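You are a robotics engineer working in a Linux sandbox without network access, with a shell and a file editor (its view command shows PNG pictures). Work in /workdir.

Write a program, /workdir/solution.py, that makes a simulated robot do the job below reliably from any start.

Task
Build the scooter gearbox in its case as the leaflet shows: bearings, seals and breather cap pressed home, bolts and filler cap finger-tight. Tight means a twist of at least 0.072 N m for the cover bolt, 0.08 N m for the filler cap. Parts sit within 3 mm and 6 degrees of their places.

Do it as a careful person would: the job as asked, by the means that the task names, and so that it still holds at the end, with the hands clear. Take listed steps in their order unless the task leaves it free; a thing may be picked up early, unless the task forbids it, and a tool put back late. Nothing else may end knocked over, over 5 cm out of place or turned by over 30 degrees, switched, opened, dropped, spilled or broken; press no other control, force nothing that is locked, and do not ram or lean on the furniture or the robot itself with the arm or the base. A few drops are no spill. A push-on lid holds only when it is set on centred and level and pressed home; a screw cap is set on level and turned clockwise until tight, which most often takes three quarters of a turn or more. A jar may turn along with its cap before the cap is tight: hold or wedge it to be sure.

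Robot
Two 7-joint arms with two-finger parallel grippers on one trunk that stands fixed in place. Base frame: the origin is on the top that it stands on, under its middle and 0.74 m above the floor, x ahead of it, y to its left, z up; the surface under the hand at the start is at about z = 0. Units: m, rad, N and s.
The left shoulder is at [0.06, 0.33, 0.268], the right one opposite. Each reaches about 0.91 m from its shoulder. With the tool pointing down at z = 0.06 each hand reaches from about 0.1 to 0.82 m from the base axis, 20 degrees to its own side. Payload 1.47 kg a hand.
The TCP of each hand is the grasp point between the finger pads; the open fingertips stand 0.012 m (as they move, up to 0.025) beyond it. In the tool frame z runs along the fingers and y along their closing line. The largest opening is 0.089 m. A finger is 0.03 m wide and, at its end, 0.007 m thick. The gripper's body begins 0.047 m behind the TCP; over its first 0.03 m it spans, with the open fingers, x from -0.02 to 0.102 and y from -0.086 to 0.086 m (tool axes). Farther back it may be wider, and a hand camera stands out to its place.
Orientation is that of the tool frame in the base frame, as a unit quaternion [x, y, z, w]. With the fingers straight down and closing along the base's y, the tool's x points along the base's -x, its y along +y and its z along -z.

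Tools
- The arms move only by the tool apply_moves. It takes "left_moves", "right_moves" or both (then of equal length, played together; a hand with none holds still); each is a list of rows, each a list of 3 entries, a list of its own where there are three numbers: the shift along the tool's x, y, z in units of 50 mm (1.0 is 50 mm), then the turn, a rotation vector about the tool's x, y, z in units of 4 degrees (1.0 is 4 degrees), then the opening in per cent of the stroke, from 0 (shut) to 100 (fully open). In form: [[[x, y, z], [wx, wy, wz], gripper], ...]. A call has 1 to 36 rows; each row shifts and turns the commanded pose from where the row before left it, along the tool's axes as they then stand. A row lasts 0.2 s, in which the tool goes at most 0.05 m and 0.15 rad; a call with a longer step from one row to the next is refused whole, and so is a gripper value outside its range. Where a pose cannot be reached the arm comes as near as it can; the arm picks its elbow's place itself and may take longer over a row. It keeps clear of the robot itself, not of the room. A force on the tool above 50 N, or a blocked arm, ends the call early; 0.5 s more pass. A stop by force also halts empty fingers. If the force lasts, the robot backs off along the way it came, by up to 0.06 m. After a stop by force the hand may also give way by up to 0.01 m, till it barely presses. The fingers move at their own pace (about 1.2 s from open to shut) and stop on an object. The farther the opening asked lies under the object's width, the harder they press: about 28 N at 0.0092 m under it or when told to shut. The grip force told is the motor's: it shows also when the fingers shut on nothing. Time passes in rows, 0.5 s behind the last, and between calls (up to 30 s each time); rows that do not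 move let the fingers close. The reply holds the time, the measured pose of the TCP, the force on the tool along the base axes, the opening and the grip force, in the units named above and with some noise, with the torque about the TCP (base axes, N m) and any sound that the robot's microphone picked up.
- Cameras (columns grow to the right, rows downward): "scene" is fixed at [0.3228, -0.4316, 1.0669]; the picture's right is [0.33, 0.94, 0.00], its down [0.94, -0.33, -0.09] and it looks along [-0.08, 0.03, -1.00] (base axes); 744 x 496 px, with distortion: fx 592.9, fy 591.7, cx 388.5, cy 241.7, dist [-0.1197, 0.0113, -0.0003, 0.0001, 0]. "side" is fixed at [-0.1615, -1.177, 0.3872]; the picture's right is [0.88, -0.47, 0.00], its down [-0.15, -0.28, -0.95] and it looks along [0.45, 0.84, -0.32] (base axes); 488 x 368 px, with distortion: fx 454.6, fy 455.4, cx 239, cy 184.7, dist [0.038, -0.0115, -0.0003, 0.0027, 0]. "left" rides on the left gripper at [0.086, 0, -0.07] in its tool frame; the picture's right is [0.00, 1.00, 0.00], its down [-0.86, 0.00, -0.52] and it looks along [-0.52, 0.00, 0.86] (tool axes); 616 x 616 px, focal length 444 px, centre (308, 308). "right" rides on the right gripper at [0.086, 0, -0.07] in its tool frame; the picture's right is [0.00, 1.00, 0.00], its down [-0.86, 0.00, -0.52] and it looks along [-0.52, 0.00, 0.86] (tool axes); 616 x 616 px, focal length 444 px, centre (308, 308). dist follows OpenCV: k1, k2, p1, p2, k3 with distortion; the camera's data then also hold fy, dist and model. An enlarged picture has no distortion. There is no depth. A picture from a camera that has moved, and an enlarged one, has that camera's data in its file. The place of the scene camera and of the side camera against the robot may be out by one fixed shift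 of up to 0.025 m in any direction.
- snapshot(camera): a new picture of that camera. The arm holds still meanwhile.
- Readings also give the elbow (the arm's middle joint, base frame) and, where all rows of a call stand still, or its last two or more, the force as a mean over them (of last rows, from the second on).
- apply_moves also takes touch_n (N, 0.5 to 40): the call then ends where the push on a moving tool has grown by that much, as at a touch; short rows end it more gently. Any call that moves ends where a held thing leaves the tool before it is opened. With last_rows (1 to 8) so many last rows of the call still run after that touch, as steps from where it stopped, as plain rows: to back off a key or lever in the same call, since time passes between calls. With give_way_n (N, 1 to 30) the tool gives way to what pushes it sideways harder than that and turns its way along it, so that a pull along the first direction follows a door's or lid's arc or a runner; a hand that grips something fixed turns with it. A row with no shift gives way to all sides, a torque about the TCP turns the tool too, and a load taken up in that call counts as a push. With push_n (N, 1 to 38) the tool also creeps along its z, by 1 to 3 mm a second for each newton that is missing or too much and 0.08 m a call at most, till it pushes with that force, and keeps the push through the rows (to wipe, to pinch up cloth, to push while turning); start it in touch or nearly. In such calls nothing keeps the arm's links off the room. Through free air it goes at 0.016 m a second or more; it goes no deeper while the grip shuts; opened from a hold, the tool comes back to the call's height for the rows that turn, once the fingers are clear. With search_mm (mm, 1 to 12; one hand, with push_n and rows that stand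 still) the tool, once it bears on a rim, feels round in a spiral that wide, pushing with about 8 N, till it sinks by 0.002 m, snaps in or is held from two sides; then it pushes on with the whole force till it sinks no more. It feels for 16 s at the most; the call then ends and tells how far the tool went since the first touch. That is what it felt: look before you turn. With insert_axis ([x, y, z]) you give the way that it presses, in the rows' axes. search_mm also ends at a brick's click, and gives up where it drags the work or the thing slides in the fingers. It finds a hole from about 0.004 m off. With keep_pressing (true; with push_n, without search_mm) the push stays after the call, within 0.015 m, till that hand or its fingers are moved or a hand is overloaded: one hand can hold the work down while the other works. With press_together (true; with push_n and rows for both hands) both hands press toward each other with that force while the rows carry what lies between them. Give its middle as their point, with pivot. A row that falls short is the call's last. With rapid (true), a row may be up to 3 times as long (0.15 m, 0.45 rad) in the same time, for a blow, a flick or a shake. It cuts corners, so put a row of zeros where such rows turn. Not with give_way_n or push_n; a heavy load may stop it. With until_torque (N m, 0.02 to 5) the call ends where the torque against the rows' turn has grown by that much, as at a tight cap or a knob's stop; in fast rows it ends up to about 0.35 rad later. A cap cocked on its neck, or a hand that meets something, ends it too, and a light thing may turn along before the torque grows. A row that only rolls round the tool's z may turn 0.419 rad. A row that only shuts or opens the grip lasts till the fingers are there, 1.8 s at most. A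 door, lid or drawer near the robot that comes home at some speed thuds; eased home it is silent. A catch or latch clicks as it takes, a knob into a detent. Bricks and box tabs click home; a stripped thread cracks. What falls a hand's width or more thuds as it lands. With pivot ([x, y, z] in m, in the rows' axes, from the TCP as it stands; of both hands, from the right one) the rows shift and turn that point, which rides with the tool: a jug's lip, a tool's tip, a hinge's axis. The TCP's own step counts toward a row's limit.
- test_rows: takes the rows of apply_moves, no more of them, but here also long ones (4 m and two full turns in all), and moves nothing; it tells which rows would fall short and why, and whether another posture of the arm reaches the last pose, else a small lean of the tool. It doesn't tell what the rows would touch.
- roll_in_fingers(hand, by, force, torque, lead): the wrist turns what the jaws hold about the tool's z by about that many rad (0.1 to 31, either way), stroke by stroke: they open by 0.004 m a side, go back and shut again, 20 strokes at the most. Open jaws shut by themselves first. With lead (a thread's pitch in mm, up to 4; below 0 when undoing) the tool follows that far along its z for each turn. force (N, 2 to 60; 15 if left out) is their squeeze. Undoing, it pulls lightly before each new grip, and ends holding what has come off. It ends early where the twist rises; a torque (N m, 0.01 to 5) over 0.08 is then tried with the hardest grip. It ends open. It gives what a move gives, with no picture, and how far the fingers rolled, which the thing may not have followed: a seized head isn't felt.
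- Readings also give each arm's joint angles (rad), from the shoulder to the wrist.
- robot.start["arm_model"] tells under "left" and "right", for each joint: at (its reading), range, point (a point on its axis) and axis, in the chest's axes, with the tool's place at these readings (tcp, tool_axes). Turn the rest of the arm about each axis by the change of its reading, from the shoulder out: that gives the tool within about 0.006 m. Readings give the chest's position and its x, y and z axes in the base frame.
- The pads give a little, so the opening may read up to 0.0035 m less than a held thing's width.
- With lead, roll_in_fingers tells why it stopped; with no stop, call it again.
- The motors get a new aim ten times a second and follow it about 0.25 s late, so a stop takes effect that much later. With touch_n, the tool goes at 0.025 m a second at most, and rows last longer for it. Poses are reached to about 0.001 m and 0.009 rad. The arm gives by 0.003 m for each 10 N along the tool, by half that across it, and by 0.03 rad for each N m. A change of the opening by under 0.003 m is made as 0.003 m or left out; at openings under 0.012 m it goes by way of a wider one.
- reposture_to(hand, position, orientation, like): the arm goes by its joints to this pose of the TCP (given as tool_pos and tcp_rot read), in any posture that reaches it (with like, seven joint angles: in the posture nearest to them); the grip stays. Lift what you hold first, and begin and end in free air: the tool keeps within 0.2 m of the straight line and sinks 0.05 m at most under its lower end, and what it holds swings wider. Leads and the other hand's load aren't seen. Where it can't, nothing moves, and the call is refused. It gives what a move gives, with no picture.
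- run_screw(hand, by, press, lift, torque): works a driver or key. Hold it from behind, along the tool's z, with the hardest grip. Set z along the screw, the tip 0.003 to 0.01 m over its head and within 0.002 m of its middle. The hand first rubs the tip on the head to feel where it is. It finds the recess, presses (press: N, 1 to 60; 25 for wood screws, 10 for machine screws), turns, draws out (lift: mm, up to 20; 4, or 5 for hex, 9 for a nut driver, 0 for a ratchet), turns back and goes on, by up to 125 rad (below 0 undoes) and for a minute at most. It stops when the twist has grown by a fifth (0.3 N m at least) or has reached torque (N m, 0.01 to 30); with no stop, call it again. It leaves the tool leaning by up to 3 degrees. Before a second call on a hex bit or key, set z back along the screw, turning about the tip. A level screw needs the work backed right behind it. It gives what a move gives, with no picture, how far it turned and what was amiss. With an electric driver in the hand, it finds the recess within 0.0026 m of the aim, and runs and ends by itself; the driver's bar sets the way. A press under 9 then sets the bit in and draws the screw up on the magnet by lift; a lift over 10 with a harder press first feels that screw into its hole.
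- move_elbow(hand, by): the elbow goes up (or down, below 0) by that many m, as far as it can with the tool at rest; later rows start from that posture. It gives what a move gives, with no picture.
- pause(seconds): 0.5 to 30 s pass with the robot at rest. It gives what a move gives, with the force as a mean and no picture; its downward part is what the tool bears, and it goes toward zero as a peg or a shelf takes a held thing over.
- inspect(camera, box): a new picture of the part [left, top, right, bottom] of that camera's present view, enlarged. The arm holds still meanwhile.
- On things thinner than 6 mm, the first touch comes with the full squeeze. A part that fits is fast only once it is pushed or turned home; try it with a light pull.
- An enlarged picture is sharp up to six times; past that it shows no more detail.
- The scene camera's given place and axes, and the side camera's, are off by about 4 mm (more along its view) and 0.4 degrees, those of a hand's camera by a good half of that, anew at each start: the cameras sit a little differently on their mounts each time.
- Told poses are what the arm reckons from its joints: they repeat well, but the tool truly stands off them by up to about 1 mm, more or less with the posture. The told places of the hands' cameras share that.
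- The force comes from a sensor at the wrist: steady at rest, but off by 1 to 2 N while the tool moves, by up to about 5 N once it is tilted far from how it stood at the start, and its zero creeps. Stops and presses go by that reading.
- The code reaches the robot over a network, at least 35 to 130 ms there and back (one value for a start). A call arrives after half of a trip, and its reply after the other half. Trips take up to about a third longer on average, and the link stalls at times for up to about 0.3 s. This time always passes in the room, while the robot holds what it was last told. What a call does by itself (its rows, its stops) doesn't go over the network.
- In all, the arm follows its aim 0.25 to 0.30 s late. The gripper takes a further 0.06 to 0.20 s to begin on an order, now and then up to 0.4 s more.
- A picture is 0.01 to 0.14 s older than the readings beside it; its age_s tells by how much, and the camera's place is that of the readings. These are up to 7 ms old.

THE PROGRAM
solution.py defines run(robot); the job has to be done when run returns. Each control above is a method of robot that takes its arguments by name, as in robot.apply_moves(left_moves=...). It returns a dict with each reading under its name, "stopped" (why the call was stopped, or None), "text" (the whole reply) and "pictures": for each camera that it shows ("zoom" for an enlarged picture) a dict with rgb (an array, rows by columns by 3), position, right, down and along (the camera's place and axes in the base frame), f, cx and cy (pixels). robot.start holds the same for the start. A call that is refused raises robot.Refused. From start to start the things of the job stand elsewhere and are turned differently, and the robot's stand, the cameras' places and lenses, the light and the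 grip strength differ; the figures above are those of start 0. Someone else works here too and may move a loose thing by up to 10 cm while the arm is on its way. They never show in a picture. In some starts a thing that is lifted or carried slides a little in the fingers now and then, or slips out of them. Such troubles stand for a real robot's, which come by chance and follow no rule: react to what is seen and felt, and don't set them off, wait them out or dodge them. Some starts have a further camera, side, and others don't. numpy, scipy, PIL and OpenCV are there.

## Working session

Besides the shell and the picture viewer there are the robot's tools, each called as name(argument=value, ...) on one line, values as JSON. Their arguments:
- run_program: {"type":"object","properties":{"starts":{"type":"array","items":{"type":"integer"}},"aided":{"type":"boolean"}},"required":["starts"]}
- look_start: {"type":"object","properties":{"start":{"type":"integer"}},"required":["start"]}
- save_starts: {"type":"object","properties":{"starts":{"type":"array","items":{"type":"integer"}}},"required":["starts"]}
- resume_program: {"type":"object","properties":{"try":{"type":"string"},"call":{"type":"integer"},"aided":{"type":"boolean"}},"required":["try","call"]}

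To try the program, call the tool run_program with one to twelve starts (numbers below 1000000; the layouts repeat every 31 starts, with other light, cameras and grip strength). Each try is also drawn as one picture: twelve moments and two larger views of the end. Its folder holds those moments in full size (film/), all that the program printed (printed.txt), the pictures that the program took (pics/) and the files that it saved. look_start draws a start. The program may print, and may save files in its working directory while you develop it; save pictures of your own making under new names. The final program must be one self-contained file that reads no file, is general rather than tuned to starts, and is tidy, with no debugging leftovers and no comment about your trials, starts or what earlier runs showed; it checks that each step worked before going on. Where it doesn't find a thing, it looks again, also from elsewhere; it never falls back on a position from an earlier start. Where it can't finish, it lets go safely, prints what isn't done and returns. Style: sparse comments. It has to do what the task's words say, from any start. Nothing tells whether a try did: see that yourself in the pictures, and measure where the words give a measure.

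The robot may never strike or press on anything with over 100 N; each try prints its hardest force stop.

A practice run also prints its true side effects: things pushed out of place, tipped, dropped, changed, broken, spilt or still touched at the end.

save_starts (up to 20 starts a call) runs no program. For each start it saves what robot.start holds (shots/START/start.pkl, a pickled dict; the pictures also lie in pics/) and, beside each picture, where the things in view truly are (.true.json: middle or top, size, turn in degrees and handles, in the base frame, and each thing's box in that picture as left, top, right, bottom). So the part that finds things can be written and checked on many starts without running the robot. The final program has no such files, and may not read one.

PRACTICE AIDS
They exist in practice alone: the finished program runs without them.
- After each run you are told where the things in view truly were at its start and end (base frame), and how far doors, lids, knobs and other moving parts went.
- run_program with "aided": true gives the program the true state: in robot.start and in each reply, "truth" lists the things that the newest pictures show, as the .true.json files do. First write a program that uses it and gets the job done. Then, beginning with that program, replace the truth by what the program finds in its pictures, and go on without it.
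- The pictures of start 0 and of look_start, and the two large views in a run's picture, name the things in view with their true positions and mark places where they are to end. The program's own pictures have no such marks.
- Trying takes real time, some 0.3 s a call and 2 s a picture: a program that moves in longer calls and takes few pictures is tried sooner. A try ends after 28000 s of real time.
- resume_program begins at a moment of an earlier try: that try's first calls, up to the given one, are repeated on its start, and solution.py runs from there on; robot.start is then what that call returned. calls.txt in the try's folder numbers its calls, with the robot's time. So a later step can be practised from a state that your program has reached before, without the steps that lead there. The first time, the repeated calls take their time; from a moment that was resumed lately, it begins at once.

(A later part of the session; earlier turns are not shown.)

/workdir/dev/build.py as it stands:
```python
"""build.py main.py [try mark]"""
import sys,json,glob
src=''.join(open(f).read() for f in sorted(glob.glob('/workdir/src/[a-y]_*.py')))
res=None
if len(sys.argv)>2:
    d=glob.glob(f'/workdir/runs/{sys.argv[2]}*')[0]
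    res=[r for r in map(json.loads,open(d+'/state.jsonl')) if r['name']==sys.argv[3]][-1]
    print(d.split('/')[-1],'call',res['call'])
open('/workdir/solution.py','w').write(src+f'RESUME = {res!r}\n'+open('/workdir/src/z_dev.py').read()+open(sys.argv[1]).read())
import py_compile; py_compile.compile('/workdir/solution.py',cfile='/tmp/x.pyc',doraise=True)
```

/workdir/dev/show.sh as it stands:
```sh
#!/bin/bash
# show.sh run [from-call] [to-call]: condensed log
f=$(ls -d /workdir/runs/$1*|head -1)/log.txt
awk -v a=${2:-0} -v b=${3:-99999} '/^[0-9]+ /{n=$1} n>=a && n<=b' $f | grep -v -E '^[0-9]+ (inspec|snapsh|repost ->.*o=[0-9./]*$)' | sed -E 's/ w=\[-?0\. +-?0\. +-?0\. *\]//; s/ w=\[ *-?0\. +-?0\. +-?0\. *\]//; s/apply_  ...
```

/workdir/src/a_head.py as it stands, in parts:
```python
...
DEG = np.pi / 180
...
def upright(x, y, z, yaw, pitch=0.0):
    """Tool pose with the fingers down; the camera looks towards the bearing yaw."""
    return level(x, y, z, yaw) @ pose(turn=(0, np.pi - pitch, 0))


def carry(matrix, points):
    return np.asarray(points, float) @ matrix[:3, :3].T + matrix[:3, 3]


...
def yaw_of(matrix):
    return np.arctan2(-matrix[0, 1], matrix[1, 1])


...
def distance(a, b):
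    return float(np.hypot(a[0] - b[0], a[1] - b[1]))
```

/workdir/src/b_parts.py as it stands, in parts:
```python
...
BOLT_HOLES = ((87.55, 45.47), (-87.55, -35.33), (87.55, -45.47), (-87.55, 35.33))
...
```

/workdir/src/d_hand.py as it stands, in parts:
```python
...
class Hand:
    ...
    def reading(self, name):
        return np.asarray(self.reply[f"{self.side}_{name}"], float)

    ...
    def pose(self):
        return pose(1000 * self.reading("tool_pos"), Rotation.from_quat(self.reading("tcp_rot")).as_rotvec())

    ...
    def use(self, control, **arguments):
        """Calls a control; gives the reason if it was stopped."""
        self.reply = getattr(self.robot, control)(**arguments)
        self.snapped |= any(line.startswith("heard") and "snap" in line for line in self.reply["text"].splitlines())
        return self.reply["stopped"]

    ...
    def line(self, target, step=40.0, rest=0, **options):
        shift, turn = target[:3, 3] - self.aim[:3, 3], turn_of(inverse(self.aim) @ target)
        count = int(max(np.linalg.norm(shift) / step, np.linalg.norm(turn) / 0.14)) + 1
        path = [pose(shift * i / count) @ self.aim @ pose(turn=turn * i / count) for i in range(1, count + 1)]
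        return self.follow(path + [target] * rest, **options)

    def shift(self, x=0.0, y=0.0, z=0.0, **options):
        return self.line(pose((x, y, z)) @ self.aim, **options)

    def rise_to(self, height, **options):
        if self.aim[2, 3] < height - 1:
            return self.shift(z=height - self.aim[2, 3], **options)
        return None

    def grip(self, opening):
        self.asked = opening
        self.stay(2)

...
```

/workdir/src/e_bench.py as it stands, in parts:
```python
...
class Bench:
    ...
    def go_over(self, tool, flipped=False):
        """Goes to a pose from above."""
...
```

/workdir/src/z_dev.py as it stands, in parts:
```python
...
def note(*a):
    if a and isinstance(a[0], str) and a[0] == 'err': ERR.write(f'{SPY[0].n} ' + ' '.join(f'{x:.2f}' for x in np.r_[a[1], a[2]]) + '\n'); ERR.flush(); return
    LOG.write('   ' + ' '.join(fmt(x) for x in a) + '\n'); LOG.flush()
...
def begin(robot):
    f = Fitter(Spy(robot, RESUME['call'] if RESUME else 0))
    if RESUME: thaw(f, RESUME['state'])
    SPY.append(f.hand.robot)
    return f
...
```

```bash
cd /workdir && W=260 dev/show.sh 027 | grep -v ', 0.018\]' | grep -v -E '^[0-9]+ r1 d=\[0. 0. 0.\] g=' | grep -v -E 'T cover bolt \[0.(285|195|205)' | cut -c1-260; grep "name" runs/027_start0/log.txt | head -1
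```

```text
1001 r5 d=[ 0.1 0.1 16.5] g=20.1 touch_n=4 -> t=1707 p=[ 275. -342.8 99.7] yaw=51.1 tilt=[0.6 0.4] F=[-0.8 -0.4 0.1] T=[ 0.04 -0.13 -0.02] o=20.1/0
 {'name': 'cover bolt', 'centre': [0.275, -0.343, 0.064], 'size': [0.017, 0.017, 0.036], 'yaw': 51.0, 'tilt': 0, 'foot_top_z': [0.046, 0.082]}
 {'name': 'cover bolt', 'centre': [0.195, -0.518, 0.064], 'size': [0.017, 0.017, 0.036], 'yaw': -18.0, 'tilt': 0, 'foot_top_z': [0.046, 0.082]}
 {'name': 'cover bolt', 'centre': [0.205, -0.343, 0.064], 'size': [0.017, 0.017, 0.036], 'yaw': 1.0, 'tilt': 0, 'foot_top_z': [0.046, 0.082]}
 zero -0.023
1006 r2 d=[0. 0. 0.] g=0.0 -> t=1711 p=[ 275.4 -343. 99.9] yaw=51.1 tilt=[0.6 0.3] F=[-0.7 -0.5 -0.3] T=[ 0.05 -0.14 0.01] o=13.2/28
 shut -0.007
1010 r36 d=[0. 0. 0.] w=[ 0. 0. 18.] g=0.0 until_torque=0.05 -> t=1715 p=[ 275.4 -343. 99.9] yaw=50.8 tilt=[0.6 0.3] F=[-0.9 -0.5 0.2] T=[ 0.06 -0.13 -0.08] o=12.9/28 STOP row 3: the torque grew by the amount asked; the commanded pose is now the measured one
 goal 0.05 turned 0.26 -0.080 -0.020
 T cover bolt [0.275, -0.343, 0.064] 51.00 0 [0.046, 0.082]
1015 r2 d=[0. 0. 0.] g=20.0 -> t=1719 p=[ 275.4 -343. 99.9] yaw=50.9 tilt=[0.6 0.3] F=[-0.6 -0.6 0. ] T=[ 0.06 -0.1 -0.02] o=20.1/0
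1016 r2 d=[0. 0. 0.] g=0.0 -> t=1720 p=[ 275.5 -343. 99.8] yaw=50.9 tilt=[0.6 0.3] F=[-0.5 -0.2 0. ] T=[ 0.01 -0.07 0.04] o=12.9/28
1017 r36 d=[0. 0. 0.] w=[ 0. 0. 18.] g=0.0 until_torque=0.08 -> t=1721 p=[ 275.5 -343. 99.8] yaw=50.5 tilt=[0.6 0.3] F=[-0.8 -0.4 0.5] T=[ 0.11 -0.17 -0.06] o=13.2/28 STOP row 3: the torque grew by the amount asked; the commanded pose is now the measured one
 goal 0.08 turned 0.46 -0.060 -0.017
 T cover bolt [0.275, -0.343, 0.064] 51.00 0 [0.046, 0.082]
1022 r2 d=[0. 0. 0.] g=20.0 -> t=1725 p=[ 275.5 -343. 99.8] yaw=50.6 tilt=[0.6 0.3] F=[-0.6 -0.5 0.2] T=[ 0.04 -0.11 -0.02] o=20.1/0
1023 r2 d=[0. 0. 0.] g=0.0 -> t=1727 p=[ 275.5 -343. 99.7] yaw=50.6 tilt=[0.6 0.3] F=[-0.5 -0.4 0.1] T=[ 0.05 -0.13 0.01] o=13.2/28
1024 r36 d=[0. 0. 0.] w=[ 0. 0. 18.] g=0.0 until_torque=0.11 -> t=1728 p=[ 275.5 -342.9 99.7] yaw=50.3 tilt=[0.6 0.3] F=[-0.9 -0.6 0.2] T=[ 0.07 -0.13 -0.07] o=13.2/28 STOP row 3: the torque grew by the amount asked; the commanded pose is now the measured one
 goal 0.11 turned 0.26 -0.070 -0.033
 T cover bolt [0.275, -0.343, 0.064] 51.00 0 [0.046, 0.082]
1029 r2 d=[0. 0. 0.] g=20.0 -> t=1732 p=[ 275.5 -342.9 99.7] yaw=50.4 tilt=[0.6 0.3] F=[-0.5 -0.3 0. ] T=[ 0.01 -0.08 -0.02] o=20.1/0
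1030 r2 d=[0. 0. 0.] g=0.0 -> t=1734 p=[ 275.5 -342.9 99.7] yaw=50.4 tilt=[0.6 0.3] F=[-0.5 -0.4 0.1] T=[ 0.05 -0.12 -0.04] o=13.2/29
1031 r36 d=[0. 0. 0.] w=[ 0. 0. 18.] g=0.0 until_torque=0.14 -> t=1735 p=[ 275.5 -342.9 99.7] yaw=50.1 tilt=[0.6 0.3] F=[-0.5 -0.6 0. ] T=[ 0.07 -0.1 0.03] o=13.2/28 STOP row 3: the torque grew by the amount asked; the commanded pose is now the measured one
 goal 0.14 turned 0.36 0.030 0.003
 T cover bolt [0.275, -0.343, 0.064] 51.00 0 [0.046, 0.082]
1036 r2 d=[0. 0. 0.] g=20.0 -> t=1738 p=[ 275.5 -342.9 99.6] yaw=50.2 tilt=[0.6 0.3] F=[-0.6 -0.5 -0.2] T=[ 0.04 -0.1 -0.02] o=20.1/0
1037 r2 d=[0. 0. 0.] g=0.0 -> t=1740 p=[ 275.5 -342.9 99.6] yaw=50.2 tilt=[0.6 0.3] F=[-0.5 0. -0.1] T=[ 0.02 -0.13 -0.06] o=13.2/28
1038 r36 d=[0. 0. 0.] w=[ 0. 0. 18.] g=0.0 until_torque=0.17 -> t=1741 p=[ 275.3 -342.8 99.6] yaw=49.4 tilt=[0.5 0.2] F=[-0.6 -0.5 -0.1] T=[ 0.05 -0.09 -0.03] o=13.2/28 STOP row 3: the torque grew by the amount asked; the commanded pose is now the measured one
 goal 0.17 turned 0.77 -0.030 -0.017
 T cover bolt [0.275, -0.343, 0.064] 51.00 0 [0.046, 0.082]
1043 r2 d=[0. 0. 0.] g=20.0 -> t=1745 p=[ 275.3 -342.8 99.5] yaw=49.5 tilt=[0.6 0.1] F=[-0.6 -0.5 -0.3] T=[ 0.05 -0.09 -0.02] o=20.1/0
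1044 r2 d=[0. 0. 0.] g=0.0 -> t=1747 p=[ 275.3 -342.7 99.5] yaw=49.5 tilt=[0.6 0.1] F=[-0.6 -0.6 -0.1] T=[ 0.04 -0.1 -0.05] o=13.2/28
1045 r36 d=[0. 0. 0.] w=[ 0. 0. 18.] g=0.0 until_torque=0.2 -> t=1750 p=[ 275.4 -342.7 99.5] yaw=46.5 tilt=[0.6 0.1] F=[-0.7 -0.5 0.3] T=[ 0.06 -0.1 -0.02] o=13.2/28 STOP row 7: the torque grew by the amount asked; the commanded pose is now the measured one
 goal 0.20 turned 3.02 -0.020 0.037
 T cover bolt [0.275, -0.343, 0.064] 49.00 0 [0.046, 0.082]
1050 r2 d=[0. 0. 0.] g=20.0 -> t=1754 p=[ 275.4 -342.7 99.4] yaw=46.7 tilt=[0.6 0.1] F=[-0.6 -0.4 -0.1] T=[ 0.05 -0.1 -0.03] o=20.1/0
1051 r2 d=[0. 0. 0.] g=0.0 -> t=1755 p=[ 275.4 -342.7 99.4] yaw=46.7 tilt=[0.6 0.1] F=[-0.8 -0.5 0.1] T=[ 0.03 -0.13 -0.03] o=13.2/28
===== tight at call 1052
1053 r1 d=[0. 0. 0.] w=[ 0. 0. -1.] g=0.0 -> t=1757 p=[ 275.4 -342.7 99.4] yaw=47.4 tilt=[0.5 0.2] F=[-0.6 -0.7 0. ] T=[ 0.07 -0.1 -0.05] o=13.2/28
 back -0.050
1054 r1 d=[0. 0. 0.] w=[ 0. 0. -1.] g=0.0 -> t=1758 p=[ 275.4 -342.7 99.4] yaw=48.3 tilt=[0.5 0.2] F=[-0.9 -0.8 0.1] T=[ 0.1 -0.12 -0.08] o=13.2/28
 back -0.080
1055 r1 d=[0. 0. 0.] w=[ 0. 0. -1.] g=0.0 -> t=1759 p=[ 275.3 -342.7 99.4] yaw=49.2 tilt=[0.5 0.2] F=[-1.2 -0.3 0.2] T=[ 0.04 -0.17 -0.12] o=12.9/28
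 back -0.120
1056 r1 d=[0. 0. 0.] w=[ 0. 0. -1.] g=0.0 -> t=1759 p=[ 275.3 -342.7 99.4] yaw=50.2 tilt=[0.5 0.2] F=[-0.9 0.2 0.1] T=[ 0.02 -0.14 -0.19] o=13.2/28
 back -0.190
1057 r1 d=[0. 0. 0.] w=[ 0. 0. -1.] g=0.0 -> t=1760 p=[ 275.3 -342.7 99.4] yaw=51.1 tilt=[0.5 0.4] F=[-0.9 -0.6 0.3] T=[ 0.06 -0.11 -0.12] o=13.2/28
 back -0.120
1058 r1 d=[0. 0. 0.] w=[ 0. 0. -1.] g=0.0 -> t=1761 p=[ 275.3 -342.8 99.4] yaw=52.1 tilt=[0.5 0.4] F=[-0.9 0.1 0.1] T=[ 0.02 -0.13 -0.14] o=13.2/28
 back -0.140
1059 r1 d=[0. 0. 0.] w=[ 0. 0. -1.] g=0.0 -> t=1762 p=[ 275.3 -342.8 99.4] yaw=53.1 tilt=[0.6 0.4] F=[-0.8 -0.1 0. ] T=[ 0.05 -0.11 -0.19] o=13.2/28
 back -0.190
1060 r1 d=[0. 0. 0.] w=[ 0. 0. -1.] g=0.0 -> t=1763 p=[ 275.3 -342.7 99.4] yaw=54.3 tilt=[0.6 0.4] F=[-0.5 0. -0.2] T=[ 0.02 -0.06 -0.09] o=13.2/28
 back -0.090
1061 r1 d=[0. 0. 0.] w=[ 0. 0. -1.] g=0.0 -> t=1764 p=[ 275.3 -342.8 99.4] yaw=55.1 tilt=[0.4 0.5] F=[-1. -0.5 0.2] T=[ 0.06 -0.14 -0.12] o=13.2/28
 back -0.120
1062 r1 d=[0. 0. 0.] w=[ 0. 0. -1.] g=0.0 -> t=1764 p=[ 275.3 -342.7 99.4] yaw=56.2 tilt=[0.4 0.5] F=[-0.7 -0.4 -0.1] T=[ 0.05 -0.08 -0.16] o=13.2/28
 back -0.160
1063 r1 d=[0. 0. 0.] w=[ 0. 0. -1.] g=0.0 -> t=1765 p=[ 275.2 -342.7 99.4] yaw=57.2 tilt=[0.4 0.5] F=[-1. -0.4 0.2] T=[ 0.05 -0.17 -0.12] o=13.2/28
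 back -0.120
1064 r1 d=[0. 0. 0.] w=[ 0. 0. -1.] g=0.0 -> t=1766 p=[ 275.2 -342.7 99.4] yaw=58.2 tilt=[0.4 0.5] F=[-0.8 -0.6 0.1] T=[ 0. -0.11 -0.06] o=13.2/28
 back -0.060
 T cover bolt [0.275, -0.343, 0.064] 57.00 0 [0.046, 0.082]
   {'name': 'cover bolt', 'centre': [0.275, -0.343, 0.064], 'size': [0.017, 0.017, 0.036], 'yaw': 51.0, 'tilt': 0, 'foot_top_z': [0.046, 0.082]}
```

```bash
cd /workdir && cat > dev/m9.py <<'E'
def yaw(f, at):
    return [t['yaw'] for t in f.hand.robot.snapshot(camera='right').get('truth', []) if 'bolt' in t['name'] and distance(1000 * np.array(t['centre']), at) < 5]
def run(robot):
    f = begin(robot); hand, bench = f.hand, f.bench
    hand.shift(z=-16.5, step=4, touch_n=4)
    hand.grip(0)
    for j in range(6):
        out = []
        for i in range(6):
            hand.line(hand.aim @ pose(turn=(0, 0, 1.0 * DEG)))
            out.append(hand.reading('torque')[2])
        note('cw', np.array(out), np.mean(out), yaw_of(hand.pose) / DEG, yaw(f, hand.xyz), hand.opening)
    hand.grip(21)
    hand.rise_to(140)
    at = carry(bench.case, (*BOLT_HOLES[0], 0))
    bench.go_over(upright(at[0] - 0.5, at[1] + 0.6, 125, 111 * DEG))
    hand.shift(z=-24, step=4, touch_n=4)
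    note('before', yaw(f, hand.xyz))
    for torque in (0.1, 0.15, 0.2, 0.3):
        hand.use('roll_in_fingers', hand='right', by=3, force=15, torque=torque, lead=1.25)
        note('after', torque, yaw(f, hand.xyz))
E
python dev/build.py dev/m9.py 026_start0 'bolt 3'
```

```text
026_start0 call 1000
```

resume_program(try="026_start0", call=1000, aided=true)

```text
start 0: the program ran to its end; ended at 1802 s after 59 calls; force stops 0; side effects: none; picture: runs/028_start0/film.png
truly, at the start (base frame, m): input shaft middle [0.417, -0.317, 0.047], turned -87.0 degrees; countershaft middle [0.422, -0.402, 0.032], turned -87.0 degrees; output shaft middle [0.427, -0.487, 0.052], turned -87.0 degrees; final gear middle [0.273, -0.648, 0.011], turned -94.0 degrees; thrust washer middle [0.386, -0.597, 0.015], turned -106.0 degrees; hollow dowel middle [0.116, -0.6, 0.009], turned -68.0 degrees; hollow dowel middle [0.203, -0.604, 0.009], turned -57.0 degrees; case gasket middle [0.375, -0.154, 0.013], turned -97.0 degrees; gearbox cover middle [0.176, -0.138, 0.009], turned -68.0 degrees; small ball bearing middle [0.156, -0.641, 0.005], turned -98.0 degrees; medium ball bearing middle [0.157, -0.718, 0.006], turned -82.0 degrees; large ball bearing middle [0.07, -0.696, 0.006], turned -77.0 degrees; cover bolt middle [0.448, -0.548, 0.018], turned -88.0 degrees; cover bolt middle [0.45, -0.584, 0.018], turned -88.0 degrees; cover bolt middle [0.451, -0.62, 0.018], turned -88.0 degrees; cover bolt middle [0.452, -0.656, 0.018], turned -88.0 degrees
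truly, at the end (base frame, m): input shaft middle [0.24, -0.373, 0.059], turned 94.0 degrees; output shaft middle [0.24, -0.477, 0.066], turned -87.0 degrees; hollow dowel middle [0.298, -0.413, 0.065], turned 36.0 degrees; hollow dowel middle [0.179, -0.475, 0.065], turned -161.0 degrees; case gasket middle [0.239, -0.432, 0.065], turned -90.0 degrees; gearbox cover middle [0.238, -0.431, 0.074], turned -90.0 degrees; cover bolt middle [0.285, -0.518, 0.064], turned -80.0 degrees; cover bolt middle [0.275, -0.343, 0.064], turned 38.0 degrees; cover bolt middle [0.195, -0.518, 0.064], turned -18.0 degrees; cover bolt middle [0.205, -0.343, 0.064], turned 1.0 degrees; small oil seal middle [0.389, -0.675, 0.005], turned -103.0 degrees; large oil seal middle [0.391, -0.748, 0.005], turned -85.0 degrees; filler cap middle [0.29, -0.725, 0.011], turned -95.0 degrees; breather cap middle [0.252, -0.766, 0.008], turned -117.0 degrees; washer rest middle [0.386, -0.597, 0.007], turned -106.0 degrees; shaft holder middle [0.421, -0.402, 0.007], turned -87.0 degrees
```

```bash
cd /workdir && W=360 dev/show.sh 028 | grep -E 'cw|before|after|roll|heard'
```

```text
 cw [0.08 0.11 0.11 0.12 0.12 0.18] 0.12 45.54 [48.0] 13.20
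 cw [0.19 0.19 0.22 0.21 0.24 0.21] 0.21 39.77 [44.0] 13.50
 cw [0.25 0.19 0.17 0.16 0.17 0.17] 0.19 33.46 [42.0] 14.10
 cw [0.15 0.17 0.18 0.18 0.16 0.13] 0.16 27.66 [40.0] 14.40
 cw [0.16 0.17 0.17 0.14 0.16 0.13] 0.15 21.67 [39.0] 14.40
 cw [0.16 0.13 0.1 0.12 0.11 0.07] 0.11 15.63 [38.0] 14.70
 before [-69.0]
1052 roll_i by=3 force=15 torque=0.1 lead=1.25 -> t=1761 p=[ 284.9 -518.2 100.9] yaw=107.5 tilt=[ 0.1 -0.1] F=[-0.5 -0.4 0.1] T=[ 0.05 -0.09 -0.03] o=20.1/0 STOP the twist at the wrist rose to the torque asked for || fingers rolled: 0.035 strokes: 2
 after 0.10 [-73.0]
1054 roll_i by=3 force=15 torque=0.15 lead=1.25 -> t=1773 p=[ 285.1 -518. 100.8] yaw=102.6 tilt=[ 0. -0.3] F=[-0.6 -0.3 -0.4] T=[ 0.03 -0.11 -0.03] o=20.1/0 STOP the twist at the wrist rose to the torque asked for || fingers rolled: 0.017 strokes: 2
 after 0.15 [-77.0]
1056 roll_i by=3 force=15 torque=0.2 lead=1.25 -> t=1785 p=[ 285.2 -518.5 100.7] yaw=99.7 tilt=[-0.1 -0.2] F=[-0.7 -0.5 -0.4] T=[ 0.06 -0.12 -0.02] o=20.1/0 STOP the twist at the wrist rose to the torque asked for || fingers rolled: 0.017 strokes: 2
 after 0.20 [-77.0]
1058 roll_i by=3 force=15 torque=0.3 lead=1.25 -> t=1802 p=[ 285. -517.8 100.7] yaw=47.1 tilt=[ 0.1 -0.2] F=[-0.8 -0.3 -0.3] T=[ 0.02 -0.14 -0.03] o=20.4/0 || fingers rolled: 3.002 strokes: 3
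 after 0.30 [-80.0]
```

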